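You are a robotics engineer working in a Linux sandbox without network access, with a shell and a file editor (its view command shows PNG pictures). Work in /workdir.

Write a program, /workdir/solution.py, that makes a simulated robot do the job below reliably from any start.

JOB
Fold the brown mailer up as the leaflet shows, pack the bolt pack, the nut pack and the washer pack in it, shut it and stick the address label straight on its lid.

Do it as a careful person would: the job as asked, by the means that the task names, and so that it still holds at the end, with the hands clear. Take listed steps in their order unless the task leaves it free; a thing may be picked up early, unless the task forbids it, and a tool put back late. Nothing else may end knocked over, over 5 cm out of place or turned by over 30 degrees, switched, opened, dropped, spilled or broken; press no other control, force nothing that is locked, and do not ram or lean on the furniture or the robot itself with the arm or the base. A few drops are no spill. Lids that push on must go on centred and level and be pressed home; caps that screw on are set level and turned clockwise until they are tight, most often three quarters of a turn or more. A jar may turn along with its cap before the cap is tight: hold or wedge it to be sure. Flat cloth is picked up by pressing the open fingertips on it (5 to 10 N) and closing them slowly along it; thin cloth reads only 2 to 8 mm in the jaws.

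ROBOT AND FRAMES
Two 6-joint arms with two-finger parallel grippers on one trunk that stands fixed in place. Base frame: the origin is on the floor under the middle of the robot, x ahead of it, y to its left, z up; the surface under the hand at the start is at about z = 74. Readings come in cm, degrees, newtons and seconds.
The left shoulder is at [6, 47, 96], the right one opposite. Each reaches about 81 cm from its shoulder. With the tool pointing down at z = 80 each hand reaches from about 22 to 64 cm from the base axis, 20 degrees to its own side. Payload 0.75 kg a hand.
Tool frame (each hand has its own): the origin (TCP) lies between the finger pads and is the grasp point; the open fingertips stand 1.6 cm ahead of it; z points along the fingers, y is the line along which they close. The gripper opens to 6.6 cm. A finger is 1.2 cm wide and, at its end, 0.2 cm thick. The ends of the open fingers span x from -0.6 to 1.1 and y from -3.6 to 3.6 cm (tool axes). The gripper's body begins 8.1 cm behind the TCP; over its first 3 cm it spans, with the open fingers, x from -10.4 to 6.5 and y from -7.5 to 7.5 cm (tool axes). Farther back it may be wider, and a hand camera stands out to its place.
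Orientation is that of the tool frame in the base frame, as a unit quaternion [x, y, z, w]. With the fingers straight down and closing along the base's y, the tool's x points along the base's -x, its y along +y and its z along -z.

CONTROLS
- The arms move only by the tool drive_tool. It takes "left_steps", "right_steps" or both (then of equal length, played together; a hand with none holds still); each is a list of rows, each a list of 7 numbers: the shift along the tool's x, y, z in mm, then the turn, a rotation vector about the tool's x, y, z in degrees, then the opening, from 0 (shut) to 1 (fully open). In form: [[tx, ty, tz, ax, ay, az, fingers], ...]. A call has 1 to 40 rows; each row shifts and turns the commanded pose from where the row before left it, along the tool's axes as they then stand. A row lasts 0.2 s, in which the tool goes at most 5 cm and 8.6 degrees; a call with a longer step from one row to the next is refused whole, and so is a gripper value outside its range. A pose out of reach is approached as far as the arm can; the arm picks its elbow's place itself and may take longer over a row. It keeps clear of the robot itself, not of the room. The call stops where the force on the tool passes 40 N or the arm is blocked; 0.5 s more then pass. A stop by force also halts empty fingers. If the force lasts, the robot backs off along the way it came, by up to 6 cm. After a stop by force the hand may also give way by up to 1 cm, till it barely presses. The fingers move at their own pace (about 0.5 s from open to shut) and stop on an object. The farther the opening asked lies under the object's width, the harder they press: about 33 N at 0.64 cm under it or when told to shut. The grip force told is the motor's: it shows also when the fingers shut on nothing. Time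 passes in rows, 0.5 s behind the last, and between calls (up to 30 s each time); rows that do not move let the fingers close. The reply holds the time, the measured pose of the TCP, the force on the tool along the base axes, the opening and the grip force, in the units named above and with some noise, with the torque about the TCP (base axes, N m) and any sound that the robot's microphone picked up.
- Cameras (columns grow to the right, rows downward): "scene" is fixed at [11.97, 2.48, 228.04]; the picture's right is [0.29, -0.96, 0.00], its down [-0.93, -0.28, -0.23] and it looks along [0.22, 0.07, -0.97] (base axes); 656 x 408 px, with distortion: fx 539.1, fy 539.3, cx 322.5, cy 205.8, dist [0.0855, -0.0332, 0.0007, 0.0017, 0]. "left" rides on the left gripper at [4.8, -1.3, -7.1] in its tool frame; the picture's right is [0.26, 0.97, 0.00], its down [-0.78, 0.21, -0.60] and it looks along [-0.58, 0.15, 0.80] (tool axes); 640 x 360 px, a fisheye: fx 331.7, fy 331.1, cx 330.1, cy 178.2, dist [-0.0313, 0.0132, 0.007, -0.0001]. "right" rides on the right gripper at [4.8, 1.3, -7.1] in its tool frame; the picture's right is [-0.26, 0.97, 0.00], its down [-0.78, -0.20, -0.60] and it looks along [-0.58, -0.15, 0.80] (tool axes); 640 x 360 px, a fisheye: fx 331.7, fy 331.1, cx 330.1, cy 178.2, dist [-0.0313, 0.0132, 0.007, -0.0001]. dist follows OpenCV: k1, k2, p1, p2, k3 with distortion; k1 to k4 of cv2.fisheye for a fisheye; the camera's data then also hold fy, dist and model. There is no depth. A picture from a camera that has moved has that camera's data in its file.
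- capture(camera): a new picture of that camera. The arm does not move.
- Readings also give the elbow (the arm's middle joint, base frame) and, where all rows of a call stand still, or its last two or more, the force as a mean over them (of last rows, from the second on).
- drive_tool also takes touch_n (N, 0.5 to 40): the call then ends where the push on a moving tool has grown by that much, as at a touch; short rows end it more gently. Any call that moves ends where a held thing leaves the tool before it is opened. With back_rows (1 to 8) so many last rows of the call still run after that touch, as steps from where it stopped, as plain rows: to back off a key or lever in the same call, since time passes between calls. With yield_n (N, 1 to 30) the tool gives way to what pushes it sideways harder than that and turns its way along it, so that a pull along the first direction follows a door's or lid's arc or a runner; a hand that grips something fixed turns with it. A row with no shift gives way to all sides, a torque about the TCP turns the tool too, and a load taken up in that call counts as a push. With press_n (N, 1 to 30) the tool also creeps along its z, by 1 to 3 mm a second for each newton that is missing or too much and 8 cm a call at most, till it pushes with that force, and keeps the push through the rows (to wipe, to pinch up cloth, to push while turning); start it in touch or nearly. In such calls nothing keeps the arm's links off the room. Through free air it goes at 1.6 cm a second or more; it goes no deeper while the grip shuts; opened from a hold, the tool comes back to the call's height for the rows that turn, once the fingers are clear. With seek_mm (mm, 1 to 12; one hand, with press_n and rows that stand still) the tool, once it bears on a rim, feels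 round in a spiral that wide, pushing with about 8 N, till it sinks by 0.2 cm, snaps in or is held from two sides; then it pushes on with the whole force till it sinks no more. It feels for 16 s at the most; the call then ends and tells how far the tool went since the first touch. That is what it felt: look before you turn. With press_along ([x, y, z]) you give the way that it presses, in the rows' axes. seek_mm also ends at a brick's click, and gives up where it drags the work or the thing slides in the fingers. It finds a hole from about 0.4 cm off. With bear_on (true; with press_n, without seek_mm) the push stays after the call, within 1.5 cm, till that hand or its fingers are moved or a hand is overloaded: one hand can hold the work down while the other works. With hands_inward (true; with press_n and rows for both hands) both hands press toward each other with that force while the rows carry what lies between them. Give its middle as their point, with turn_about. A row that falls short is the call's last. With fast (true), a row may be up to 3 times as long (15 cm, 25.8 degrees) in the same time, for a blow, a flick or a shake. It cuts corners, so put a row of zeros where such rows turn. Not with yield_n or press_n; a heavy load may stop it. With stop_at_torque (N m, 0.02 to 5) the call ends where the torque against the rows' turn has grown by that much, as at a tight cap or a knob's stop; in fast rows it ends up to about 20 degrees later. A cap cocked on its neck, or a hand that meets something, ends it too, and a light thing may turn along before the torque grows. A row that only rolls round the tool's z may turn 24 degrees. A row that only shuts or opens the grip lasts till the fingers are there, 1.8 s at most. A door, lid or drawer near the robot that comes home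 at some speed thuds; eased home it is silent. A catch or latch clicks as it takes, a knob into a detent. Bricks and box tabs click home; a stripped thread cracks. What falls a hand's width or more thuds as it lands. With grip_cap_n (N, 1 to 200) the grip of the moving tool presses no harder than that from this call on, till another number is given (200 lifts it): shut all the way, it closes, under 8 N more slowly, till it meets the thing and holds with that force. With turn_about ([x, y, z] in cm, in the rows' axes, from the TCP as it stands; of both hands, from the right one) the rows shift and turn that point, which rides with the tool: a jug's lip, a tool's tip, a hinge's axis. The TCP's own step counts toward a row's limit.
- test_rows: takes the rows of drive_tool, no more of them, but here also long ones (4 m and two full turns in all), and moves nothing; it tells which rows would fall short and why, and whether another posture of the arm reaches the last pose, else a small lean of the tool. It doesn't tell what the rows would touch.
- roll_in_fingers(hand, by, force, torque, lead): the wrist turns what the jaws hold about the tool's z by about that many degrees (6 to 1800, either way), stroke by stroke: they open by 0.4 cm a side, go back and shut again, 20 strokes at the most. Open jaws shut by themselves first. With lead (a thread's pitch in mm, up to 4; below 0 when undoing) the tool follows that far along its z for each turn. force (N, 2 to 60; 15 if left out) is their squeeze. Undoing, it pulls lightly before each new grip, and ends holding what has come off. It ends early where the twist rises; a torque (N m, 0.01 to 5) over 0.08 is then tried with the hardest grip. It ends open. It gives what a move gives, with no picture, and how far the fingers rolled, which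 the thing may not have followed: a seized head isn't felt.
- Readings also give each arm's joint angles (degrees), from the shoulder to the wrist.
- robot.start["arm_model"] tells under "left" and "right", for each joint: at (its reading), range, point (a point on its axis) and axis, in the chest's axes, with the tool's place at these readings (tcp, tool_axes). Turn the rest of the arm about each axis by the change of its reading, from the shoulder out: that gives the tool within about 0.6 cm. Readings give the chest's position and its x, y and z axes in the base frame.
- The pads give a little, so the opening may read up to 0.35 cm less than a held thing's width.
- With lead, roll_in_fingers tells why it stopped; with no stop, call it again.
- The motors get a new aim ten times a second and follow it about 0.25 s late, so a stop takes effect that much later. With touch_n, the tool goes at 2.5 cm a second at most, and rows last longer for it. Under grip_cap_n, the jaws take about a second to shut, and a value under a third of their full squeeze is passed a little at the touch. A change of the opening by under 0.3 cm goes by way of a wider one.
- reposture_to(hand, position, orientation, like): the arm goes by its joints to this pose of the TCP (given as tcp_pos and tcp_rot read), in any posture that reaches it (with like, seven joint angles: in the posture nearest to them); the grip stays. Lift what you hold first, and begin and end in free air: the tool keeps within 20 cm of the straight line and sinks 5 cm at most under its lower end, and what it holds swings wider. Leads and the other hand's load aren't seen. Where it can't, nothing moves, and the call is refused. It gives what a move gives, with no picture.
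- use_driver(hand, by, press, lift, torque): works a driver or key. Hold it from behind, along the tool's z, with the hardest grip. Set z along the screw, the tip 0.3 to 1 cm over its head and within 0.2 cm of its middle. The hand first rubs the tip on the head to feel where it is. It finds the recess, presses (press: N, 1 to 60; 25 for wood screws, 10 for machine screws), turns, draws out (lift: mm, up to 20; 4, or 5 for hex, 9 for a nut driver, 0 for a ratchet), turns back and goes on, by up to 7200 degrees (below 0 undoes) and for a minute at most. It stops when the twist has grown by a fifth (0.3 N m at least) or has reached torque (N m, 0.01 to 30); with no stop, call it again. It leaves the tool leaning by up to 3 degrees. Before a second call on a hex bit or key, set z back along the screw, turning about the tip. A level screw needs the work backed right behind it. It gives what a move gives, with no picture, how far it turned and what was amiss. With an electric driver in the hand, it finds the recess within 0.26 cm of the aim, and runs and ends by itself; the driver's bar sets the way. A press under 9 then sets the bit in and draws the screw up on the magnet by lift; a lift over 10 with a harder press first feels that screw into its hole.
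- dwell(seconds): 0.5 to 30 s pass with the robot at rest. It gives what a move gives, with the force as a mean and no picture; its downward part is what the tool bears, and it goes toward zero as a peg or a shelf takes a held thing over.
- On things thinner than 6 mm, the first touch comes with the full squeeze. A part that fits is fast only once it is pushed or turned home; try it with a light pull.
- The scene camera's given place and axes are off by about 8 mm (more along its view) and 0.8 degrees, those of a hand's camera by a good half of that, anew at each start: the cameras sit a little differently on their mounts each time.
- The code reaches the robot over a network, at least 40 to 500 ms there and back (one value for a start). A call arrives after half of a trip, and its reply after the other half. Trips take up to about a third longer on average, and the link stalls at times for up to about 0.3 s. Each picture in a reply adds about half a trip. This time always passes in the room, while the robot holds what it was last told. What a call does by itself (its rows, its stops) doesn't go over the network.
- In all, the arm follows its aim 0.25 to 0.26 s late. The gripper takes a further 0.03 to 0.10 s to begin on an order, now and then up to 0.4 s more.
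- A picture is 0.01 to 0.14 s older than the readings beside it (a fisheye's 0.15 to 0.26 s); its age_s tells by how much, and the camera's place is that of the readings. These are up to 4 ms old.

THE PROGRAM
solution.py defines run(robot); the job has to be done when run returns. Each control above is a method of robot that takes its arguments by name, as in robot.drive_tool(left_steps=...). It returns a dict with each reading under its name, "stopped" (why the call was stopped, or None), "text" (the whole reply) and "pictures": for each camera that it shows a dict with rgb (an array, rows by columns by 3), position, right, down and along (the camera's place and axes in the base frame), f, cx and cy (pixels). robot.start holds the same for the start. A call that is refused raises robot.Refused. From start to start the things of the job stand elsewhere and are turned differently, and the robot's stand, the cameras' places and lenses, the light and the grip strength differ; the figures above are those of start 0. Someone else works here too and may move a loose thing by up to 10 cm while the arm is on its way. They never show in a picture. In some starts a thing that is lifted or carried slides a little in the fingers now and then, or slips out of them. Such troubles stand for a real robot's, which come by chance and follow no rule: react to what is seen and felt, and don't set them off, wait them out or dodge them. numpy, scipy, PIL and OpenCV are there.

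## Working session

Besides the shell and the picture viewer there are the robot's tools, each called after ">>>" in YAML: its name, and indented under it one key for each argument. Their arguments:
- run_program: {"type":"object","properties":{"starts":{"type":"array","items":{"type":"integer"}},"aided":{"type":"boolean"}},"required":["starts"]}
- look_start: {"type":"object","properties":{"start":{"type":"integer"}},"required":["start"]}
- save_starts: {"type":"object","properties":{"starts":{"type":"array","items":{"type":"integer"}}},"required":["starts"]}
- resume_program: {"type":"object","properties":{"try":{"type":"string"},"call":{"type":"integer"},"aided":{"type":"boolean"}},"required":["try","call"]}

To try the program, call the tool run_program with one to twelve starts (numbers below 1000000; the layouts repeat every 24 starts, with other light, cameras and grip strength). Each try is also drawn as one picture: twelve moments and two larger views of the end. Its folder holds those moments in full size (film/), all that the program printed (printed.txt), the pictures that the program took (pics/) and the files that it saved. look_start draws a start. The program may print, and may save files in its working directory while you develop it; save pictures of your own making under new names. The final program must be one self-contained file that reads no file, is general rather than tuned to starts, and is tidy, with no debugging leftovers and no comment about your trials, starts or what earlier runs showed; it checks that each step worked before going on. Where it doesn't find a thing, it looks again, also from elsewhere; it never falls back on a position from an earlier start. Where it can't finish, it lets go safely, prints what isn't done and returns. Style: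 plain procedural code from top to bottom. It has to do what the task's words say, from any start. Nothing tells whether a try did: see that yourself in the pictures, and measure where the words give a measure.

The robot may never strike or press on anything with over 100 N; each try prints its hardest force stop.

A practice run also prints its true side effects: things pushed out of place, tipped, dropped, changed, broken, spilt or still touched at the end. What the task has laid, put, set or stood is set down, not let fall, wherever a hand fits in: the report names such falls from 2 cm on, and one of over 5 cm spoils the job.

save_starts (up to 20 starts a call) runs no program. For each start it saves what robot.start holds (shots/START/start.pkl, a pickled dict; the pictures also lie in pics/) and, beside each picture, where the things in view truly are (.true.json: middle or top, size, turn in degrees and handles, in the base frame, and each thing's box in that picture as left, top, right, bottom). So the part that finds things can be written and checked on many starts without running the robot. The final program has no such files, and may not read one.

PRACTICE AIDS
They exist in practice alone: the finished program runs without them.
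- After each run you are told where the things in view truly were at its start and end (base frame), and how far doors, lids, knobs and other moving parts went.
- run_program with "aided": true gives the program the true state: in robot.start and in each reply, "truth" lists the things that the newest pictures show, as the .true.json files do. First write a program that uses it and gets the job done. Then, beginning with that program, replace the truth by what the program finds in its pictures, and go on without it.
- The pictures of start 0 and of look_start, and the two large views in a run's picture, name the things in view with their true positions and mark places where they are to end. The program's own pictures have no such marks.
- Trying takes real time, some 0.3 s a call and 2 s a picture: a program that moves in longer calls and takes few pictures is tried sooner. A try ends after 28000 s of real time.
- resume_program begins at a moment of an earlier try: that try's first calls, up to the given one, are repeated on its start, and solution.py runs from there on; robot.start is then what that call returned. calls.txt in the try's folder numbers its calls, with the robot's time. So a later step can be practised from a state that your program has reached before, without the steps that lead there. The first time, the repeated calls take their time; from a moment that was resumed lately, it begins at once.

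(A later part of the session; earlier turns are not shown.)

>>> run_program:
  starts: [123,127,130,132,134,135,138,139,140,141,142,143]
  aided: false

```text
start 123: the program ran to its end; ended at 1121 s after 566 calls; force stops 1, the hardest at 40 N; side effects: none; picture: runs/081_start123/film.png
truly, at the start (base frame, cm): brown mailer middle [29.3, 0.1, 74.1], turned -87.0 degrees; bolt pack middle [53.0, 31.9, 75.0], turned 34.0 degrees; brown mailer inside top [29.7, 0.1, 74.3], turned -87.0 degrees; nut pack middle [49.2, 16.6, 74.9], turned -153.0 degrees; washer pack middle [38.8, 14.2, 74.9], turned 138.0 degrees; address label middle [30.1, -35.2, 81.5], turned -116.0 degrees; brown mailer left inner wall middle [28.4, 16.7, 74.1], turned to 0.0 degrees (shut 90.0, open 0.0); brown mailer left wall top middle [28.6, 14.0, 74.1], turned to -0.0 degrees (shut 90.0, open 0.0); brown mailer right outer wall middle [29.8, -11.0, 74.1], turned to -0.0 degrees (shut 90.0, open 0.0); brown mailer left outer wall middle [28.7, 11.1, 74.1], turned to -0.0 degrees (shut 90.0, open 0.0); brown mailer right wall top middle [30.0, -13.9, 74.1], turned to -0.0 degrees (shut 90.0, open 0.0); brown mailer right inner wall middle [30.1, -16.6, 74.1], turned to 0.0 degrees (shut 90.0, open 0.0); brown mailer right back ear middle [37.3, -10.0, 74.1], turned to 0.0 degrees (shut 90.0, open 0.0); brown mailer left back ear middle [36.3, 10.9, 74.1], turned to 0.0 degrees (shut 90.0, open 0.0); brown mailer right front ear middle [22.3, -10.8, 74.1], turned to -0.0 degrees (shut 90.0, open 0.0); brown mailer left front ear middle [21.2, 10.1, 74.1], turned to -0.0 degrees (shut 90.0, open 0.0)
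truly, at the end (base frame, cm): brown mailer middle [45.2, 5.9, 74.1], turned -81.0 degrees; bolt pack middle [44.5, 9.4, 75.3], turned 11.0 degrees; brown mailer inside top [45.6, 6.0, 74.3], turned -81.0 degrees; nut pack middle [46.7, 3.8, 75.2], turned -173.0 degrees; washer pack middle [44.8, 8.3, 77.2], turned 11.0 degrees; address label middle [30.1, -35.2, 81.5], turned -116.0 degrees; label feeder middle [34.1, -37.1, 77.7], turned -116.0 degrees; brown mailer left lid wing middle [47.9, 13.7, 84.3], turned to 95.1 degrees (shut 90.0, open 0.0); brown mailer tuck flap middle [49.1, 6.5, 90.0], turned to 67.1 degrees (shut 90.0, open 0.0); brown mailer left wall top middle [43.8, 14.1, 79.1], turned to 95.0 degrees (shut 90.0, open 0.0); brown mailer left outer wall middle [43.8, 14.4, 76.7], turned to 89.4 degrees (shut 90.0, open 0.0); brown mailer left inner wall middle [43.9, 13.7, 76.7], turned to 84.2 degrees (shut 90.0, open 0.0); brown mailer lid middle [50.8, 6.8, 84.1], turned to 2.7 degrees (shut 90.0, open 0.0); red refill tube middle [36.2, 56.5, 77.0], turned -73.0 degrees; blue refill tube middle [43.4, 56.6, 77.0], turned -95.0 degrees; yellow refill tube middle [29.5, 56.7, 77.0], turned -76.0 degrees
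truly, parts that move: brown mailer left inner wall turns from 90 (shut) to 0 (open) degrees: 0 at the start, 0 to 109.5 on the way, 84.2 at the end; brown mailer left wall top turns from 90 (shut) to 0 (open) degrees: -0 at the start, -0.1 to 98.5 on the way, 95 at the end; brown mailer right outer wall turns from 90 (shut) to 0 (open) degrees: -0 at the start, -0.1 to 90.4 on the way, 89.4 at the end; brown mailer left outer wall turns from 90 (shut) to 0 (open) degrees: -0 at the start, -0 to 90.5 on the way, 89.4 at the end; brown mailer right wall top turns from 90 (shut) to 0 (open) degrees: -0 at the start, -10.5 to 98.5 on the way, 92.2 at the end; brown mailer right inner wall turns from 90 (shut) to 0 (open) degrees: 0 at the start, -8.5 to 109.2 on the way, 87 at the end; brown mailer right back ear turns from 90 (shut) to 0 (open) degrees: 0 at the start, 0 to 151.5 on the way, 89.4 at the end; brown mailer left back ear turns from 90 (shut) to 0 (open) degrees: 0 at the start, -3.2 to 148.3 on the way, 89.4 at the end
shut the lid: stopped in row 15 (right hand): the force on the tool passed its limit at 40 N (the readings are from after the stop); the commanded pose is now the measured one
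check after "shut the lid": the right camera cannot get a view of [45.  2. 80.]
shut the lid: the right hand finds no way to [53.4 -1.4 96.9]
shut the lid: the right hand finds no way to [53.5  0.2 96.8]
shut the lid: the right hand finds no way to [53.2  0.1 96.8]
Stopped (could not shut the lid). Not done: shut the mailer, stick the label on.

start 127: the program ran to its end; ended at 968 s after 560 calls; force stops 0; side effects: none; picture: runs/081_start127/film.png
truly, at the start (base frame, cm): brown mailer middle [35.1, -9.9, 74.1], turned -71.0 degrees; bolt pack middle [34.4, 16.7, 75.0], turned 96.0 degrees; brown mailer inside top [35.5, -9.8, 74.3], turned -71.0 degrees; nut pack middle [64.6, 20.0, 74.9], turned 132.0 degrees; washer pack middle [35.1, 33.9, 74.9], turned 135.0 degrees; address label middle [51.6, -41.5, 81.5], turned -63.0 degrees; brown mailer front wall middle [27.9, -12.4, 74.1], turned to 0.0 degrees (shut 90.0, open 0.0); brown mailer right front ear middle [31.5, -22.3, 74.1], turned to -0.0 degrees (shut 90.0, open 0.0); brown mailer right outer wall middle [38.8, -20.4, 74.1], turned to -0.0 degrees (shut 90.0, open 0.0); brown mailer left inner wall middle [29.5, 5.8, 74.1], turned to 0.0 degrees (shut 90.0, open 0.0); brown mailer right wall top middle [39.7, -23.0, 74.1], turned to -0.0 degrees (shut 90.0, open 0.0); brown mailer back wall middle [42.3, -7.3, 74.1], turned to -0.0 degrees (shut 90.0, open 0.0); brown mailer left front ear middle [24.5, -2.5, 74.1], turned to -0.0 degrees (shut 90.0, open 0.0); brown mailer left wall top middle [30.4, 3.2, 74.1], turned to -0.0 degrees (shut 90.0, open 0.0); brown mailer right back ear middle [45.7, -17.3, 74.1], turned to 0.0 degrees (shut 90.0, open 0.0); brown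 mailer left outer wall middle [31.4, 0.6, 74.1], turned to -0.0 degrees (shut 90.0, open 0.0)
truly, at the end (base frame, cm): brown mailer inside top [42.9, 1.3, 74.3], turned -89.0 degrees; address label middle [42.7, 1.3, 79.1], turned -89.0 degrees; label feeder middle [55.6, -39.4, 77.7], turned -63.0 degrees; brown mailer left wall top middle [42.3, 9.6, 79.2], turned to 81.1 degrees (shut 90.0, open 0.0); brown mailer right wall top middle [42.6, -7.0, 79.1], turned to 94.0 degrees (shut 90.0, open 0.0); brown mailer left outer wall middle [42.3, 9.9, 76.7], turned to 89.5 degrees (shut 90.0, open 0.0); brown mailer left front ear middle [39.2, 9.5, 76.6], turned to 89.4 degrees (shut 90.0, open 0.0); brown mailer left inner wall middle [42.3, 9.2, 76.8], turned to 97.9 degrees (shut 90.0, open 0.0); brown mailer left lid wing middle [42.4, 8.6, 77.1], turned to 95.8 degrees (shut 90.0, open 0.0); yellow refill tube middle [39.5, 56.7, 77.0], turned -76.0 degrees; brown mailer right outer wall middle [42.6, -7.3, 76.7], turned to 89.4 degrees (shut 90.0, open 0.0); brown mailer right inner wall middle [42.6, -6.6, 76.7], turned to 85.2 degrees (shut 90.0, open 0.0); brown mailer right lid wing middle [42.7, -5.9, 77.1], turned to 97.9 degrees (shut 90.0, open 0.0); red refill tube middle [46.2, 56.5, 77.0], turned -73.0 degrees; brown mailer lid middle [42.6, 1.3, 78.9], turned to 92.0 degrees (shut 90.0, open 0.0); blue refill tube middle [53.4, 56.6, 77.0], turned -95.0 degrees
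truly, parts that move: brown mailer front wall turns from 90 (shut) to 0 (open) degrees: 0 at the start, 0 to 148.5 on the way, 86.4 at the end; brown mailer right front ear turns from 90 (shut) to 0 (open) degrees: -0 at the start, -27.8 to 163.2 on the way, 89.4 at the end; brown mailer right outer wall turns from 90 (shut) to 0 (open) degrees: -0 at the start, -0.2 to 90.5 on the way, 89.4 at the end; brown mailer left inner wall turns from 90 (shut) to 0 (open) degrees: 0 at the start, 0 to 109.7 on the way, 97.9 at the end; brown mailer right wall top turns from 90 (shut) to 0 (open) degrees: -0 at the start, -0.1 to 98.5 on the way, 94 at the end; brown mailer back wall turns from 90 (shut) to 0 (open) degrees: -0 at the start, -0 to 129.4 on the way, 90.7 at the end; brown mailer left front ear turns from 90 (shut) to 0 (open) degrees: -0 at the start, -27.8 to 160.8 on the way, 89.4 at the end; brown mailer left wall top turns from 90 (shut) to 0 (open) degrees: -0 at the start, -0.6 to 98.7 on the way, 81.1 at the end
The mailer is folded, packed, shut and labelled.

start 130: the program ran to its end; ended at 1027 s after 568 calls; force stops 0; side effects: none; picture: runs/081_start130/film.png
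truly, at the start (base frame, cm): brown mailer middle [39.0, -6.7, 74.1], turned 52.0 degrees; bolt pack middle [41.5, 19.7, 75.0], turned -114.0 degrees; brown mailer inside top [38.7, -6.4, 74.3], turned 52.0 degrees; nut pack middle [59.1, 39.4, 74.9], turned -1.0 degrees; washer pack middle [64.8, 21.5, 74.9], turned -46.0 degrees; address label middle [42.8, -38.5, 81.5], turned -59.0 degrees; brown mailer right lid wing middle [32.7, 10.0, 74.1], turned to 0.0 degrees (shut 90.0, open 0.0); brown mailer right back ear middle [39.5, 6.2, 74.1], turned to 0.0 degrees (shut 90.0, open 0.0); brown mailer right inner wall middle [49.3, 6.5, 74.1], turned to -0.0 degrees (shut 90.0, open 0.0); brown mailer right wall top middle [47.6, 4.3, 74.1], turned to -0.0 degrees (shut 90.0, open 0.0); brown mailer right outer wall middle [45.8, 2.1, 74.1], turned to -0.0 degrees (shut 90.0, open 0.0); brown mailer lid middle [27.1, 2.6, 74.1], turned to -0.0 degrees (shut 90.0, open 0.0); brown mailer tuck flap middle [21.5, 7.0, 74.1], turned to -0.0 degrees (shut 90.0, open 0.0); brown mailer left back ear middle [26.7, -10.3, 74.1], turned to 0.0 degrees (shut 90.0, open 0.0); brown mailer left lid wing middle [21.3, -4.6, 74.1], turned to 0.0 degrees (shut 90.0, open 0.0); brown mailer left outer wall middle [32.2, -15.4, 74.1], turned to -0.0 degrees (shut 90.0, open 0.0)
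truly, at the end (base frame, cm): brown mailer middle [42.6, 0.9, 74.1], turned -92.0 degrees; address label middle [42.6, 1.1, 79.1], turned -93.0 degrees; label feeder middle [46.6, -36.2, 77.7], turned -59.0 degrees; brown mailer left wall top middle [43.0, 9.1, 79.2], turned to 82.9 degrees (shut 90.0, open 0.0); brown mailer right wall top middle [42.2, -7.4, 79.1], turned to 94.1 degrees (shut 90.0, open 0.0); brown mailer left front ear middle [39.8, 9.3, 76.7], turned to 89.4 degrees (shut 90.0, open 0.0); brown mailer left outer wall middle [43.0, 9.5, 76.7], turned to 89.5 degrees (shut 90.0, open 0.0); brown mailer left inner wall middle [42.9, 8.8, 76.8], turned to 96.2 degrees (shut 90.0, open 0.0); brown mailer left lid wing middle [43.0, 8.3, 77.1], turned to 92.2 degrees (shut 90.0, open 0.0); brown mailer right outer wall middle [42.2, -7.7, 76.7], turned to 89.4 degrees (shut 90.0, open 0.0); brown mailer right front ear middle [39.1, -7.2, 76.7], turned to 89.4 degrees (shut 90.0, open 0.0); brown mailer right inner wall middle [42.3, -7.0, 76.7], turned to 85.0 degrees (shut 90.0, open 0.0); brown mailer right lid wing middle [42.3, -6.4, 77.1], turned to 94.3 degrees (shut 90.0, open 0.0); brown mailer lid middle [42.7, 0.9, 78.9], turned to 91.5 degrees (shut 90.0, open 0.0); yellow refill tube middle [39.5, 61.7, 77.0], turned -76.0 degrees; red refill tube middle [46.2, 61.6, 77.0], turned -73.0 degrees
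truly, parts that move: brown mailer right lid wing turns from 90 (shut) to 0 (open) degrees: 0 at the start, -1.4 to 162.6 on the way, 94.3 at the end; brown mailer right back ear turns from 90 (shut) to 0 (open) degrees: 0 at the start, 0 to 150.4 on the way, 89.4 at the end; brown mailer right inner wall turns from 90 (shut) to 0 (open) degrees: -0 at the start, -0 to 109.4 on the way, 85 at the end; brown mailer right wall top turns from 90 (shut) to 0 (open) degrees: -0 at the start, -1.2 to 98.2 on the way, 94.1 at the end; brown mailer right outer wall turns from 90 (shut) to 0 (open) degrees: -0 at the start, -0.3 to 89.9 on the way, 89.4 at the end; brown mailer lid turns from 90 (shut) to 0 (open) degrees: -0 at the start, -0.1 to 91.5 on the way, 91.5 at the end; brown mailer tuck flap turns from 90 (shut) to 0 (open) degrees: -0 at the start, -0 to 115.9 on the way, 87.7 at the end; brown mailer left back ear turns from 90 (shut) to 0 (open) degrees: 0 at the start, -0.3 to 151.9 on the way, 89.4 at the end
The mailer is folded, packed, shut and labelled.

start 132: the program ran to its end; ended at 1032 s after 570 calls; force stops 0; side effects: none; picture: runs/081_start132/film.png
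truly, at the start (base frame, cm): brown mailer middle [37.8, -6.3, 74.1], turned 61.0 degrees; bolt pack middle [39.8, 31.1, 75.0], turned 110.0 degrees; brown mailer inside top [37.5, -6.1, 74.3], turned 61.0 degrees; nut pack middle [28.9, 27.2, 74.9], turned -56.0 degrees; washer pack middle [51.8, 30.0, 74.9], turned -64.0 degrees; address label middle [41.6, -32.4, 81.5], turned -124.0 degrees; brown mailer right inner wall middle [46.0, 8.2, 74.1], turned to -0.0 degrees (shut 90.0, open 0.0); brown mailer left back ear middle [26.1, -11.8, 74.1], turned to 0.0 degrees (shut 90.0, open 0.0); brown mailer back wall middle [31.1, -2.6, 74.1], turned to -0.0 degrees (shut 90.0, open 0.0); brown mailer right wall top middle [44.6, 5.8, 74.1], turned to -0.0 degrees (shut 90.0, open 0.0); brown mailer right back ear middle [36.4, 6.5, 74.1], turned to 0.0 degrees (shut 90.0, open 0.0); brown mailer left lid wing middle [20.0, -6.9, 74.1], turned to 0.0 degrees (shut 90.0, open 0.0); brown mailer lid middle [24.6, 1.1, 74.1], turned to -0.0 degrees (shut 90.0, open 0.0); brown mailer left outer wall middle [32.4, -16.0, 74.1], turned to -0.0 degrees (shut 90.0, open 0.0); brown mailer right lid wing middle [29.0, 9.2, 74.1], turned to 0.0 degrees (shut 90.0, open 0.0); brown mailer right outer wall middle [43.2, 3.4, 74.1], turned to -0.0 degrees (shut 90.0, open 0.0)
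truly, at the end (base frame, cm): brown mailer middle [43.6, 2.2, 74.1], turned -91.0 degrees; brown mailer inside top [44.0, 2.2, 74.3], turned -91.0 degrees; address label middle [43.8, 2.4, 79.1], turned -91.0 degrees; label feeder middle [45.3, -34.9, 77.7], turned -124.0 degrees; brown mailer left wall top middle [43.7, 10.5, 79.2], turned to 83.0 degrees (shut 90.0, open 0.0); brown mailer left front ear middle [40.6, 10.5, 76.7], turned to 89.4 degrees (shut 90.0, open 0.0); brown mailer left outer wall middle [43.7, 10.8, 76.7], turned to 89.4 degrees (shut 90.0, open 0.0); brown mailer left inner wall middle [43.7, 10.1, 76.8], turned to 96.1 degrees (shut 90.0, open 0.0); brown mailer left lid wing middle [43.8, 9.4, 77.1], turned to 96.5 degrees (shut 90.0, open 0.0); brown mailer right wall top middle [43.4, -6.1, 79.1], turned to 94.1 degrees (shut 90.0, open 0.0); brown mailer right front ear middle [40.3, -6.0, 76.7], turned to 89.4 degrees (shut 90.0, open 0.0); brown mailer right outer wall middle [43.4, -6.4, 76.7], turned to 89.4 degrees (shut 90.0, open 0.0); brown mailer right inner wall middle [43.4, -5.7, 76.7], turned to 85.1 degrees (shut 90.0, open 0.0); brown mailer right lid wing middle [43.6, -5.0, 77.1], turned to 97.3 degrees (shut 90.0, open 0.0); brown mailer lid middle [43.7, 2.2, 78.9], turned to 92.7 degrees (shut 90.0, open 0.0); red refill tube middle [41.2, 61.5, 77.0], turned -73.0 degrees
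truly, parts that move: brown mailer right inner wall turns from 90 (shut) to 0 (open) degrees: -0 at the start, -0.6 to 109.2 on the way, 85.1 at the end; brown mailer left back ear turns from 90 (shut) to 0 (open) degrees: 0 at the start, -3.2 to 148 on the way, 89.4 at the end; brown mailer back wall turns from 90 (shut) to 0 (open) degrees: -0 at the start, -0.1 to 126 on the way, 90 at the end; brown mailer right wall top turns from 90 (shut) to 0 (open) degrees: -0 at the start, -0.5 to 98.5 on the way, 94.1 at the end; brown mailer right back ear turns from 90 (shut) to 0 (open) degrees: 0 at the start, 0 to 153.2 on the way, 89.4 at the end; brown mailer left lid wing turns from 90 (shut) to 0 (open) degrees: 0 at the start, -12.5 to 167.4 on the way, 96.5 at the end; brown mailer lid turns from 90 (shut) to 0 (open) degrees: -0 at the start, -0.5 to 92.7 on the way, 92.7 at the end; brown mailer left outer wall turns from 90 (shut) to 0 (open) degrees: -0 at the start, -0.2 to 90 on the way, 89.4 at the end
The mailer is folded, packed, shut and labelled.

start 134: the program ran to its end; ended at 1097 s after 548 calls; force stops 0; side effects: none; picture: runs/081_start134/film.png
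truly, at the start (base frame, cm): brown mailer middle [35.4, 0.9, 74.1], turned -169.0 degrees; bolt pack middle [42.3, 39.9, 75.0], turned -98.0 degrees; brown mailer inside top [35.4, 0.5, 74.3], turned -169.0 degrees; nut pack middle [31.5, 35.9, 74.9], turned 61.0 degrees; washer pack middle [50.1, 29.4, 74.9], turned 108.0 degrees; address label middle [49.8, -31.4, 81.5], turned -129.0 degrees; brown mailer back wall middle [36.8, -6.6, 74.1], turned to -0.0 degrees (shut 90.0, open 0.0); brown mailer right back ear middle [26.5, -8.4, 74.1], turned to 0.0 degrees (shut 90.0, open 0.0); brown mailer lid middle [38.1, -14.0, 74.1], turned to -0.0 degrees (shut 90.0, open 0.0); brown mailer right outer wall middle [24.5, -1.1, 74.1], turned to -0.0 degrees (shut 90.0, open 0.0); brown mailer right lid wing middle [29.1, -15.7, 74.1], turned to 0.0 degrees (shut 90.0, open 0.0); brown mailer left back ear middle [47.0, -4.5, 74.1], turned to 0.0 degrees (shut 90.0, open 0.0); brown mailer right wall top middle [21.7, -1.6, 74.1], turned to -0.0 degrees (shut 90.0, open 0.0); brown mailer front wall middle [34.0, 8.4, 74.1], turned to 0.0 degrees (shut 90.0, open 0.0); brown mailer left lid wing middle [47.2, -12.4, 74.1], turned to 0.0 degrees (shut 90.0, open 0.0); brown mailer left outer wall middle [46.3, 3.0, 74.1], turned to -0.0 degrees (shut 90.0, open 0.0)
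truly, at the end (base frame, cm): brown mailer middle [42.6, 1.7, 74.1], turned -93.0 degrees; brown mailer inside top [43.0, 1.7, 74.3], turned -93.0 degrees; address label middle [42.9, 1.7, 79.1], turned -92.0 degrees; label feeder middle [53.2, -34.3, 77.7], turned -129.0 degrees; brown mailer left wall top middle [43.0, 10.0, 79.2], turned to 81.5 degrees (shut 90.0, open 0.0); brown mailer left front ear middle [39.9, 10.1, 76.7], turned to 89.4 degrees (shut 90.0, open 0.0); brown mailer left outer wall middle [43.0, 10.3, 76.7], turned to 89.5 degrees (shut 90.0, open 0.0); brown mailer right wall top middle [42.3, -6.5, 79.1], turned to 94.2 degrees (shut 90.0, open 0.0); brown mailer left inner wall middle [43.0, 9.6, 76.8], turned to 97.5 degrees (shut 90.0, open 0.0); brown mailer left lid wing middle [43.0, 9.0, 77.1], turned to 96.1 degrees (shut 90.0, open 0.0); brown mailer right outer wall middle [42.2, -6.9, 76.7], turned to 89.5 degrees (shut 90.0, open 0.0); brown mailer right front ear middle [39.1, -6.4, 76.7], turned to 89.4 degrees (shut 90.0, open 0.0); brown mailer right inner wall middle [42.3, -6.1, 76.7], turned to 84.9 degrees (shut 90.0, open 0.0); brown mailer right lid wing middle [42.3, -5.5, 77.1], turned to 95.8 degrees (shut 90.0, open 0.0); brown mailer lid middle [42.7, 1.7, 78.9], turned to 91.3 degrees (shut 90.0, open 0.0); red refill tube middle [41.2, 61.5, 77.0], turned -73.0 degrees
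truly, parts that move: brown mailer back wall turns from 90 (shut) to 0 (open) degrees: -0 at the start, -0.1 to 130.9 on the way, 91.4 at the end; brown mailer right back ear turns from 90 (shut) to 0 (open) degrees: 0 at the start, 0 to 151.4 on the way, 89.4 at the end; brown mailer lid turns from 90 (shut) to 0 (open) degrees: -0 at the start, -0.6 to 91.3 on the way, 91.3 at the end; brown mailer right outer wall turns from 90 (shut) to 0 (open) degrees: -0 at the start, -0.1 to 90.2 on the way, 89.5 at the end; brown mailer right lid wing turns from 90 (shut) to 0 (open) degrees: 0 at the start, -1.5 to 164.5 on the way, 95.8 at the end; brown mailer left back ear turns from 90 (shut) to 0 (open) degrees: 0 at the start, -0.5 to 144.9 on the way, 89.4 at the end; brown mailer right wall top turns from 90 (shut) to 0 (open) degrees: -0 at the start, -0.8 to 98.3 on the way, 94.2 at the end; brown mailer front wall turns from 90 (shut) to 0 (open) degrees: 0 at the start, 0 to 149 on the way, 85.5 at the end
The mailer is folded, packed, shut and labelled.

start 135: the program ran to its end; ended at 931 s after 555 calls; force stops 0; side effects: none; picture: runs/081_start135/film.png
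truly, at the start (base frame, cm): brown mailer middle [33.2, -2.7, 74.1], turned -84.0 degrees; bolt pack middle [44.8, 24.9, 75.0], turned 165.0 degrees; brown mailer inside top [33.6, -2.7, 74.3], turned -84.0 degrees; nut pack middle [55.8, 27.6, 74.9], turned -153.0 degrees; washer pack middle [43.9, 37.9, 74.9], turned -85.0 degrees; address label middle [47.8, -42.1, 81.5], turned -90.0 degrees; brown mailer right outer wall middle [34.3, -13.8, 74.1], turned to -0.0 degrees (shut 90.0, open 0.0); brown mailer right wall top middle [34.6, -16.6, 74.1], turned to -0.0 degrees (shut 90.0, open 0.0); brown mailer right back ear middle [41.7, -12.4, 74.1], turned to 0.0 degrees (shut 90.0, open 0.0); brown mailer back wall middle [40.9, -2.0, 74.1], turned to -0.0 degrees (shut 90.0, open 0.0); brown mailer right front ear middle [26.8, -13.9, 74.1], turned to -0.0 degrees (shut 90.0, open 0.0); brown mailer front wall middle [25.6, -3.5, 74.1], turned to 0.0 degrees (shut 90.0, open 0.0); brown mailer right inner wall middle [34.8, -19.4, 74.1], turned to 0.0 degrees (shut 90.0, open 0.0); brown mailer right lid wing middle [49.3, -10.5, 74.1], turned to 0.0 degrees (shut 90.0, open 0.0); brown mailer lid middle [48.3, -1.3, 74.1], turned to -0.0 degrees (shut 90.0, open 0.0); brown mailer left outer wall middle [32.2, 8.3, 74.1], turned to -0.0 degrees (shut 90.0, open 0.0)
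truly, at the end (base frame, cm): brown mailer inside top [43.8, 1.2, 74.3], turned -91.0 degrees; address label middle [43.5, 1.0, 79.1], turned -91.0 degrees; label feeder middle [52.3, -42.1, 77.7], turned -90.0 degrees; brown mailer left wall top middle [43.5, 9.5, 79.2], turned to 81.4 degrees (shut 90.0, open 0.0); brown mailer right wall top middle [43.2, -7.1, 79.1], turned to 93.8 degrees (shut 90.0, open 0.0); brown mailer left front ear middle [40.4, 9.5, 76.7], turned to 89.4 degrees (shut 90.0, open 0.0); brown mailer left outer wall middle [43.5, 9.8, 76.7], turned to 89.5 degrees (shut 90.0, open 0.0); brown mailer left inner wall middle [43.5, 9.1, 76.8], turned to 97.6 degrees (shut 90.0, open 0.0); brown mailer left lid wing middle [43.6, 8.5, 77.1], turned to 96.2 degrees (shut 90.0, open 0.0); yellow refill tube middle [39.5, 56.7, 77.0], turned -76.0 degrees; red refill tube middle [46.2, 56.5, 77.0], turned -73.0 degrees; brown mailer right outer wall middle [43.2, -7.4, 76.7], turned to 89.4 degrees (shut 90.0, open 0.0); brown mailer right inner wall middle [43.2, -6.7, 76.7], turned to 85.3 degrees (shut 90.0, open 0.0); brown mailer right lid wing middle [43.3, -6.0, 77.1], turned to 98.3 degrees (shut 90.0, open 0.0); blue refill tube middle [53.4, 56.6, 77.0], turned -95.0 degrees; brown mailer lid middle [43.5, 1.2, 78.9], turned to 91.8 degrees (shut 90.0, open 0.0)
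truly, parts that move: brown mailer right outer wall turns from 90 (shut) to 0 (open) degrees: -0 at the start, -0.5 to 90.5 on the way, 89.4 at the end; brown mailer right wall top turns from 90 (shut) to 0 (open) degrees: -0 at the start, -0 to 98.9 on the way, 93.8 at the end; brown mailer right back ear turns from 90 (shut) to 0 (open) degrees: 0 at the start, 0 to 152 on the way, 89.4 at the end; brown mailer back wall turns from 90 (shut) to 0 (open) degrees: -0 at the start, -0.1 to 131.3 on the way, 90.9 at the end; brown mailer right front ear turns from 90 (shut) to 0 (open) degrees: -0 at the start, -28.1 to 164 on the way, 89.4 at the end; brown mailer front wall turns from 90 (shut) to 0 (open) degrees: 0 at the start, 0 to 148.8 on the way, 86.2 at the end; brown mailer right inner wall turns from 90 (shut) to 0 (open) degrees: 0 at the start, 0 to 109.6 on the way, 85.3 at the end; brown mailer right lid wing turns from 90 (shut) to 0 (open) degrees: 0 at the start, -2.2 to 169.7 on the way, 98.3 at the end
lay the bolt pack aside: the bolt pack is not in the fingers
The mailer is folded, packed, shut and labelled.

start 138: the program ran to its end; ended at 1074 s after 596 calls; force stops 0; side effects: none; picture: runs/081_start138/film.png
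truly, at the start (base frame, cm): brown mailer middle [33.3, -13.6, 74.1], turned -122.0 degrees; bolt pack middle [23.5, 9.5, 75.0], turned 71.0 degrees; brown mailer inside top [33.6, -13.8, 74.3], turned -122.0 degrees; nut pack middle [52.7, 29.7, 74.9], turned -137.0 degrees; washer pack middle [40.3, 19.2, 74.9], turned -30.0 degrees; address label middle [44.5, -39.1, 81.5], turned -95.0 degrees; brown mailer back wall middle [39.8, -17.7, 74.1], turned to -0.0 degrees (shut 90.0, open 0.0); brown mailer left back ear middle [45.2, -8.7, 74.1], turned to 0.0 degrees (shut 90.0, open 0.0); brown mailer lid middle [46.1, -21.6, 74.1], turned to -0.0 degrees (shut 90.0, open 0.0); brown mailer right back ear middle [34.0, -26.4, 74.1], turned to 0.0 degrees (shut 90.0, open 0.0); brown mailer left outer wall middle [39.2, -4.2, 74.1], turned to -0.0 degrees (shut 90.0, open 0.0); brown mailer left lid wing middle [51.1, -13.9, 74.1], turned to 0.0 degrees (shut 90.0, open 0.0); brown mailer front wall middle [26.8, -9.5, 74.1], turned to 0.0 degrees (shut 90.0, open 0.0); brown mailer right outer wall middle [27.3, -23.0, 74.1], turned to -0.0 degrees (shut 90.0, open 0.0); brown mailer left wall top middle [40.7, -1.8, 74.1], turned to -0.0 degrees (shut 90.0, open 0.0); brown mailer right lid wing middle [41.2, -29.5, 74.1], turned to 0.0 degrees (shut 90.0, open 0.0)
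truly, at the end (base frame, cm): brown mailer middle [41.8, 1.0, 74.1], turned -94.0 degrees; address label middle [42.3, 0.8, 79.1], turned -95.0 degrees; label feeder middle [49.0, -39.5, 77.7], turned -95.0 degrees; brown mailer left wall top middle [42.4, 9.2, 79.2], turned to 85.8 degrees (shut 90.0, open 0.0); brown mailer right wall top middle [41.2, -7.3, 79.1], turned to 94.2 degrees (shut 90.0, open 0.0); brown mailer left front ear middle [39.2, 9.4, 76.7], turned to 89.4 degrees (shut 90.0, open 0.0); brown mailer left outer wall middle [42.4, 9.6, 76.7], turned to 89.4 degrees (shut 90.0, open 0.0); red refill tube middle [41.2, 56.5, 77.0], turned -73.0 degrees; yellow refill tube middle [34.5, 56.7, 77.0], turned -76.0 degrees; brown mailer left inner wall middle [42.3, 8.9, 76.8], turned to 93.3 degrees (shut 90.0, open 0.0); brown mailer left lid wing middle [42.3, 8.2, 77.1], turned to 96.4 degrees (shut 90.0, open 0.0); brown mailer right outer wall middle [41.2, -7.6, 76.7], turned to 89.5 degrees (shut 90.0, open 0.0); brown mailer right inner wall middle [41.3, -6.9, 76.7], turned to 85.0 degrees (shut 90.0, open 0.0); brown mailer right lid wing middle [41.3, -6.3, 77.1], turned to 96.3 degrees (shut 90.0, open 0.0); blue refill tube middle [48.4, 56.6, 77.0], turned -95.0 degrees; brown mailer lid middle [41.8, 1.0, 78.9], turned to 91.1 degrees (shut 90.0, open 0.0)
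truly, parts that move: brown mailer back wall turns from 90 (shut) to 0 (open) degrees: -0 at the start, -0 to 131.1 on the way, 91.5 at the end; brown mailer left back ear turns from 90 (shut) to 0 (open) degrees: 0 at the start, -3.2 to 154.2 on the way, 89.4 at the end; brown mailer lid turns from 90 (shut) to 0 (open) degrees: -0 at the start, -1 to 91.4 on the way, 91.1 at the end; brown mailer right back ear turns from 90 (shut) to 0 (open) degrees: 0 at the start, 0 to 150.8 on the way, 89.4 at the end; brown mailer left outer wall turns from 90 (shut) to 0 (open) degrees: -0 at the start, -0.3 to 90.5 on the way, 89.4 at the end; brown mailer left lid wing turns from 90 (shut) to 0 (open) degrees: 0 at the start, -17.3 to 172 on the way, 96.4 at the end; brown mailer front wall turns from 90 (shut) to 0 (open) degrees: 0 at the start, 0 to 149.2 on the way, 85 at the end; brown mailer right outer wall turns from 90 (shut) to 0 (open) degrees: -0 at the start, -0.5 to 89.9 on the way, 89.5 at the end
The mailer is folded, packed, shut and labelled.

start 139: the program ran to its end; ended at 1029 s after 618 calls; force stops 1, the hardest at 40 N; side effects: none; picture: runs/081_start139/film.png
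truly, at the start (base frame, cm): brown mailer middle [46.9, -7.7, 74.1], turned 54.0 degrees; bolt pack middle [53.9, 22.6, 75.0], turned -123.0 degrees; brown mailer inside top [46.5, -7.5, 74.3], turned 54.0 degrees; nut pack middle [44.0, 15.6, 74.9], turned -23.0 degrees; washer pack middle [39.9, 25.1, 74.9], turned 87.0 degrees; address label middle [38.5, -39.7, 81.5], turned -98.0 degrees; brown mailer left back ear middle [34.6, -11.7, 74.1], turned to 0.0 degrees (shut 90.0, open 0.0); brown mailer left wall top middle [38.6, -19.0, 74.1], turned to -0.0 degrees (shut 90.0, open 0.0); brown mailer left inner wall middle [37.0, -21.2, 74.1], turned to 0.0 degrees (shut 90.0, open 0.0); brown mailer left outer wall middle [40.3, -16.7, 74.1], turned to -0.0 degrees (shut 90.0, open 0.0); brown mailer left lid wing middle [29.1, -6.2, 74.1], turned to 0.0 degrees (shut 90.0, open 0.0); brown mailer tuck flap middle [28.9, 5.4, 74.1], turned to -0.0 degrees (shut 90.0, open 0.0); brown mailer back wall middle [40.7, -3.2, 74.1], turned to -0.0 degrees (shut 90.0, open 0.0); brown mailer right lid wing middle [40.0, 8.7, 74.1], turned to 0.0 degrees (shut 90.0, open 0.0); brown mailer left front ear middle [46.8, -20.6, 74.1], turned to -0.0 degrees (shut 90.0, open 0.0); brown mailer lid middle [34.6, 1.2, 74.1], turned to -0.0 degrees (shut 90.0, open 0.0)
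truly, at the end (base frame, cm): brown mailer middle [49.0, 3.4, 74.1], turned -79.0 degrees; bolt pack middle [48.8, 7.1, 75.3], turned -172.0 degrees; nut pack middle [49.9, 0.8, 75.2], turned 11.0 degrees; washer pack middle [48.9, 6.3, 77.2], turned 10.0 degrees; address label middle [38.5, -39.7, 81.5], turned -98.0 degrees; label feeder middle [42.9, -40.3, 77.7], turned -98.0 degrees; brown mailer left lid wing middle [47.8, 10.5, 81.6], turned to 97.0 degrees (shut 90.0, open 0.0); brown mailer left wall top middle [47.4, 11.5, 79.2], turned to 80.9 degrees (shut 90.0, open 0.0); yellow refill tube middle [39.5, 51.7, 77.0], turned -76.0 degrees; red refill tube middle [46.2, 51.5, 77.0], turned -73.0 degrees; brown mailer tuck flap middle [45.2, 2.6, 85.7], turned to 63.3 degrees (shut 90.0, open 0.0); brown mailer left front ear middle [44.4, 10.9, 76.7], turned to 89.4 degrees (shut 90.0, open 0.0); brown mailer left outer wall middle [47.3, 11.8, 76.7], turned to 89.5 degrees (shut 90.0, open 0.0); blue refill tube middle [53.4, 51.6, 77.0], turned -95.0 degrees; brown mailer lid middle [50.6, 3.7, 82.8], turned to 42.3 degrees (shut 90.0, open 0.0); red refill tube middle [39.5, 58.5, 77.0], turned -108.0 degrees
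truly, parts that move: brown mailer left back ear turns from 90 (shut) to 0 (open) degrees: 0 at the start, -3.2 to 148.9 on the way, 89.5 at the end; brown mailer left wall top turns from 90 (shut) to 0 (open) degrees: -0 at the start, -0.2 to 99.4 on the way, 80.9 at the end; brown mailer left inner wall turns from 90 (shut) to 0 (open) degrees: 0 at the start, 0 to 107.5 on the way, 98.2 at the end; brown mailer left outer wall turns from 90 (shut) to 0 (open) degrees: -0 at the start, -0 to 90.5 on the way, 89.5 at the end; brown mailer left lid wing turns from 90 (shut) to 0 (open) degrees: 0 at the start, -13.7 to 167.5 on the way, 97 at the end; brown mailer tuck flap turns from 90 (shut) to 0 (open) degrees: -0 at the start, -0 to 110.7 on the way, 63.3 at the end; brown mailer back wall turns from 90 (shut) to 0 (open) degrees: -0 at the start, -0 to 127.8 on the way, 91.2 at the end; brown mailer right lid wing turns from 90 (shut) to 0 (open) degrees: 0 at the start, -1.3 to 172 on the way, 95.2 at the end
slide the blank to its place: stopped in row 26 (left hand): the force on the tool passed its limit at 40 N (the readings are from after the stop); the commanded pose is now the measured one
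shut the lid: the flap missed the tray
shut the lid: the right hand cannot reach [53.   0.8 88.6]
shut the lid: the right hand cannot reach [51.3  1.7 89.4]
shut the lid: the flap missed the tray
Stopped (could not shut the lid). Not done: shut the mailer, stick the label on.

start 140: the program ran to its end; ended at 1175 s after 595 calls; force stops 0; side effects: none; picture: runs/081_start140/film.png
truly, at the start (base frame, cm): brown mailer middle [40.9, -0.7, 74.1], turned -88.0 degrees; bolt pack middle [57.6, 14.9, 75.0], turned 19.0 degrees; brown mailer inside top [41.3, -0.7, 74.3], turned -88.0 degrees; nut pack middle [45.2, 23.0, 74.9], turned 88.0 degrees; washer pack middle [64.6, 41.4, 74.9], turned 117.0 degrees; address label middle [50.4, -29.4, 81.5], turned -93.0 degrees; brown mailer right front ear middle [33.7, -11.4, 74.1], turned to -0.0 degrees (shut 90.0, open 0.0); brown mailer front wall middle [33.3, -0.9, 74.1], turned to 0.0 degrees (shut 90.0, open 0.0); brown mailer left front ear middle [33.1, 9.5, 74.1], turned to -0.0 degrees (shut 90.0, open 0.0); brown mailer left inner wall middle [40.4, 16.0, 74.1], turned to 0.0 degrees (shut 90.0, open 0.0); brown mailer left wall top middle [40.5, 13.2, 74.1], turned to -0.0 degrees (shut 90.0, open 0.0); brown mailer left outer wall middle [40.6, 10.4, 74.1], turned to -0.0 degrees (shut 90.0, open 0.0); brown mailer right outer wall middle [41.2, -11.8, 74.1], turned to -0.0 degrees (shut 90.0, open 0.0); brown mailer right wall top middle [41.3, -14.6, 74.1], turned to -0.0 degrees (shut 90.0, open 0.0); brown mailer right inner wall middle [41.3, -17.4, 74.1], turned to 0.0 degrees (shut 90.0, open 0.0); brown mailer left back ear middle [48.1, 10.0, 74.1], turned to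 0.0 degrees (shut 90.0, open 0.0)
truly, at the end (base frame, cm): brown mailer inside top [43.3, 1.5, 74.3], turned -90.0 degrees; address label middle [43.1, 1.6, 79.1], turned -90.0 degrees; label feeder middle [54.9, -29.7, 77.7], turned -93.0 degrees; brown mailer left wall top middle [42.9, 9.8, 79.2], turned to 82.0 degrees (shut 90.0, open 0.0); brown mailer left front ear middle [39.8, 9.8, 76.7], turned to 89.4 degrees (shut 90.0, open 0.0); brown mailer left outer wall middle [42.9, 10.1, 76.7], turned to 89.5 degrees (shut 90.0, open 0.0); brown mailer right wall top middle [42.9, -6.7, 79.1], turned to 93.0 degrees (shut 90.0, open 0.0); brown mailer left inner wall middle [42.9, 9.4, 76.8], turned to 97.1 degrees (shut 90.0, open 0.0); brown mailer left lid wing middle [43.0, 8.8, 77.1], turned to 96.1 degrees (shut 90.0, open 0.0); brown mailer right outer wall middle [42.9, -7.1, 76.7], turned to 89.4 degrees (shut 90.0, open 0.0); brown mailer right inner wall middle [42.9, -6.4, 76.7], turned to 86.1 degrees (shut 90.0, open 0.0); brown mailer right lid wing middle [43.0, -5.7, 77.1], turned to 96.6 degrees (shut 90.0, open 0.0); brown mailer lid middle [43.0, 1.5, 78.9], turned to 91.8 degrees (shut 90.0, open 0.0); yellow refill tube middle [44.5, 61.7, 77.0], turned -76.0 degrees; brown mailer front wall middle [37.6, 1.5, 76.6], turned to 86.0 degrees (shut 90.0, open 0.0); brown mailer tuck flap middle [38.1, 1.5, 76.5], turned to 87.5 degrees (shut 90.0, open 0.0)
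truly, parts that move: brown mailer right front ear turns from 90 (shut) to 0 (open) degrees: -0 at the start, -28.5 to 169.2 on the way, 89.4 at the end; brown mailer front wall turns from 90 (shut) to 0 (open) degrees: 0 at the start, 0 to 148.9 on the way, 86 at the end; brown mailer left front ear turns from 90 (shut) to 0 (open) degrees: -0 at the start, -28.5 to 161.7 on the way, 89.4 at the end; brown mailer left inner wall turns from 90 (shut) to 0 (open) degrees: 0 at the start, 0 to 109.4 on the way, 97.1 at the end; brown mailer left wall top turns from 90 (shut) to 0 (open) degrees: -0 at the start, -0.8 to 99 on the way, 82 at the end; brown mailer left outer wall turns from 90 (shut) to 0 (open) degrees: -0 at the start, -0 to 90.4 on the way, 89.5 at the end; brown mailer right outer wall turns from 90 (shut) to 0 (open) degrees: -0 at the start, -0.2 to 89.9 on the way, 89.4 at the end; brown mailer right wall top turns from 90 (shut) to 0 (open) degrees: -0 at the start, -0.1 to 98.2 on the way, 93 at the end
The mailer is folded, packed, shut and labelled.

start 141: the program ran to its end; ended at 1099 s after 593 calls; force stops 0; side effects: none; picture: runs/081_start141/film.png
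truly, at the start (base frame, cm): brown mailer middle [32.9, -9.3, 74.1], turned 13.0 degrees; bolt pack middle [31.7, 23.9, 75.0], turned -44.0 degrees; brown mailer inside top [32.9, -8.9, 74.3], turned 13.0 degrees; nut pack middle [53.9, 14.3, 74.9], turned 13.0 degrees; washer pack middle [51.3, 32.1, 74.9], turned 41.0 degrees; address label middle [36.0, -28.7, 81.5], turned -115.0 degrees; brown mailer tuck flap middle [28.1, 12.4, 74.1], turned to -0.0 degrees (shut 90.0, open 0.0); brown mailer right lid wing middle [38.6, 7.6, 74.1], turned to 0.0 degrees (shut 90.0, open 0.0); brown mailer lid middle [29.6, 5.5, 74.1], turned to -0.0 degrees (shut 90.0, open 0.0); brown mailer right back ear middle [41.5, 0.3, 74.1], turned to 0.0 degrees (shut 90.0, open 0.0); brown mailer back wall middle [31.3, -1.8, 74.1], turned to -0.0 degrees (shut 90.0, open 0.0); brown mailer left lid wing middle [20.6, 3.6, 74.1], turned to 0.0 degrees (shut 90.0, open 0.0); brown mailer left outer wall middle [22.1, -11.7, 74.1], turned to -0.0 degrees (shut 90.0, open 0.0); brown mailer left back ear middle [21.1, -4.3, 74.1], turned to 0.0 degrees (shut 90.0, open 0.0); brown mailer left wall top middle [19.3, -12.3, 74.1], turned to -0.0 degrees (shut 90.0, open 0.0); brown mailer left front ear middle [24.4, -18.9, 74.1], turned to -0.0 degrees (shut 90.0, open 0.0)
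truly, at the end (base frame, cm): brown mailer middle [43.6, 2.6, 74.1], turned -90.0 degrees; brown mailer inside top [44.0, 2.6, 74.3], turned -90.0 degrees; address label middle [43.7, 2.6, 79.1], turned -89.0 degrees; label feeder middle [40.1, -30.6, 77.7], turned -115.0 degrees; brown mailer left wall top middle [43.6, 10.9, 79.2], turned to 81.9 degrees (shut 90.0, open 0.0); brown mailer left outer wall middle [43.5, 11.2, 76.7], turned to 89.5 degrees (shut 90.0, open 0.0); brown mailer left inner wall middle [43.6, 10.5, 76.8], turned to 97.2 degrees (shut 90.0, open 0.0); brown mailer left lid wing middle [43.6, 9.9, 77.1], turned to 96.6 degrees (shut 90.0, open 0.0); brown mailer right wall top middle [43.7, -5.6, 79.1], turned to 94.4 degrees (shut 90.0, open 0.0); brown mailer right outer wall middle [43.7, -6.0, 76.7], turned to 89.5 degrees (shut 90.0, open 0.0); brown mailer right inner wall middle [43.7, -5.3, 76.7], turned to 84.8 degrees (shut 90.0, open 0.0); brown mailer right lid wing middle [43.7, -4.6, 77.1], turned to 97.0 degrees (shut 90.0, open 0.0); brown mailer lid middle [43.7, 2.6, 78.9], turned to 91.4 degrees (shut 90.0, open 0.0); red refill tube middle [41.2, 61.6, 77.0], turned -73.0 degrees; yellow refill tube middle [34.5, 61.7, 77.0], turned -76.0 degrees; brown mailer front wall middle [38.3, 2.6, 76.6], turned to 85.9 degrees (shut 90.0, open 0.0)
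truly, parts that move: brown mailer tuck flap turns from 90 (shut) to 0 (open) degrees: -0 at the start, -0 to 119.1 on the way, 87.9 at the end; brown mailer right lid wing turns from 90 (shut) to 0 (open) degrees: 0 at the start, -1.4 to 167.6 on the way, 97 at the end; brown mailer lid turns from 90 (shut) to 0 (open) degrees: -0 at the start, -0.5 to 91.4 on the way, 91.4 at the end; brown mailer right back ear turns from 90 (shut) to 0 (open) degrees: 0 at the start, 0 to 153.4 on the way, 89.4 at the end; brown mailer back wall turns from 90 (shut) to 0 (open) degrees: -0 at the start, -0.1 to 126 on the way, 91.2 at the end; brown mailer left lid wing turns from 90 (shut) to 0 (open) degrees: 0 at the start, -11.9 to 167 on the way, 96.6 at the end; brown mailer left outer wall turns from 90 (shut) to 0 (open) degrees: -0 at the start, -0.4 to 90.5 on the way, 89.5 at the end; brown mailer left back ear turns from 90 (shut) to 0 (open) degrees: 0 at the start, -3.2 to 149 on the way, 89.4 at the end
pack the washer pack: the washer pack is not in the fingers
The mailer is folded, packed, shut and labelled.

start 142: the program ran to its end; ended at 1144 s after 695 calls; force stops 0; side effects: none; picture: runs/081_start142/film.png
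truly, at the start (base frame, cm): brown mailer middle [35.4, -6.4, 74.1], turned 75.0 degrees; bolt pack middle [46.7, 21.1, 75.0], turned 76.0 degrees; brown mailer inside top [35.0, -6.3, 74.3], turned 75.0 degrees; nut pack middle [44.0, 30.9, 74.9], turned 47.0 degrees; washer pack middle [32.3, 15.3, 74.9], turned 75.0 degrees; address label middle [47.3, -30.4, 81.5], turned -119.0 degrees; brown mailer left outer wall middle [32.6, -17.1, 74.1], turned to -0.0 degrees (shut 90.0, open 0.0); brown mailer left wall top middle [31.9, -19.9, 74.1], turned to 0.0 degrees (shut 90.0, open 0.0); brown mailer right inner wall middle [39.6, 9.7, 74.1], turned to -0.0 degrees (shut 90.0, open 0.0); brown mailer left back ear middle [25.5, -14.6, 74.1], turned to 0.0 degrees (shut 90.0, open 0.0); brown mailer right back ear middle [30.8, 5.6, 74.1], turned to 0.0 degrees (shut 90.0, open 0.0); brown mailer left inner wall middle [31.2, -22.5, 74.1], turned to 0.0 degrees (shut 90.0, open 0.0); brown mailer right wall top middle [38.9, 7.1, 74.1], turned to -0.0 degrees (shut 90.0, open 0.0); brown mailer left front ear middle [40.0, -18.4, 74.1], turned to -0.0 degrees (shut 90.0, open 0.0); brown mailer right lid wing middle [23.0, 6.4, 74.1], turned to 0.0 degrees (shut 90.0, open 0.0); brown mailer back wall middle [28.0, -4.5, 74.1], turned to -0.0 degrees (shut 90.0, open 0.0)
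truly, at the end (base frame, cm): brown mailer middle [49.9, 2.8, 74.1], turned -75.0 degrees; bolt pack middle [49.2, 6.4, 75.3], turned 16.0 degrees; nut pack middle [51.2, 0.9, 75.2], turned 19.0 degrees; washer pack middle [49.5, 6.0, 77.2], turned 15.0 degrees; address label middle [47.3, -30.4, 81.5], turned -119.0 degrees; label feeder middle [51.3, -32.6, 77.7], turned -119.0 degrees; brown mailer left lid wing middle [48.2, 9.8, 81.5], turned to 96.3 degrees (shut 90.0, open 0.0); brown mailer left wall top middle [47.8, 10.8, 79.2], turned to 86.6 degrees (shut 90.0, open 0.0); brown mailer left outer wall middle [47.7, 11.1, 76.7], turned to 89.4 degrees (shut 90.0, open 0.0); brown mailer left front ear middle [44.9, 10.0, 76.6], turned to 89.4 degrees (shut 90.0, open 0.0); brown mailer tuck flap middle [46.1, 1.7, 85.4], turned to 66.6 degrees (shut 90.0, open 0.0); brown mailer left inner wall middle [47.9, 10.4, 76.8], turned to 92.5 degrees (shut 90.0, open 0.0); brown mailer lid middle [51.4, 3.2, 82.7], turned to 43.4 degrees (shut 90.0, open 0.0); brown mailer right lid wing middle [52.0, -4.2, 81.5], turned to 96.9 degrees (shut 90.0, open 0.0); yellow refill tube middle [39.5, 61.7, 77.0], turned -76.0 degrees; red refill tube middle [46.2, 61.6, 77.0], turned -73.0 degrees
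truly, parts that move: brown mailer left outer wall turns from 90 (shut) to 0 (open) degrees: -0 at the start, -0.8 to 89.9 on the way, 89.4 at the end; brown mailer left wall top turns from 90 (shut) to 0 (open) degrees: 0 at the start, -0.1 to 98.6 on the way, 86.6 at the end; brown mailer right inner wall turns from 90 (shut) to 0 (open) degrees: -0 at the start, -0 to 109.5 on the way, 85.5 at the end; brown mailer left back ear turns from 90 (shut) to 0 (open) degrees: 0 at the start, -3.2 to 148.9 on the way, 89.4 at the end; brown mailer right back ear turns from 90 (shut) to 0 (open) degrees: 0 at the start, 0 to 154.1 on the way, 89.4 at the end; brown mailer left inner wall turns from 90 (shut) to 0 (open) degrees: 0 at the start, 0 to 109.9 on the way, 92.5 at the end; brown mailer right wall top turns from 90 (shut) to 0 (open) degrees: -0 at the start, -0.1 to 98.6 on the way, 93.7 at the end; brown mailer left front ear turns from 90 (shut) to 0 (open) degrees: -0 at the start, -29.4 to 163.3 on the way, 89.4 at the end
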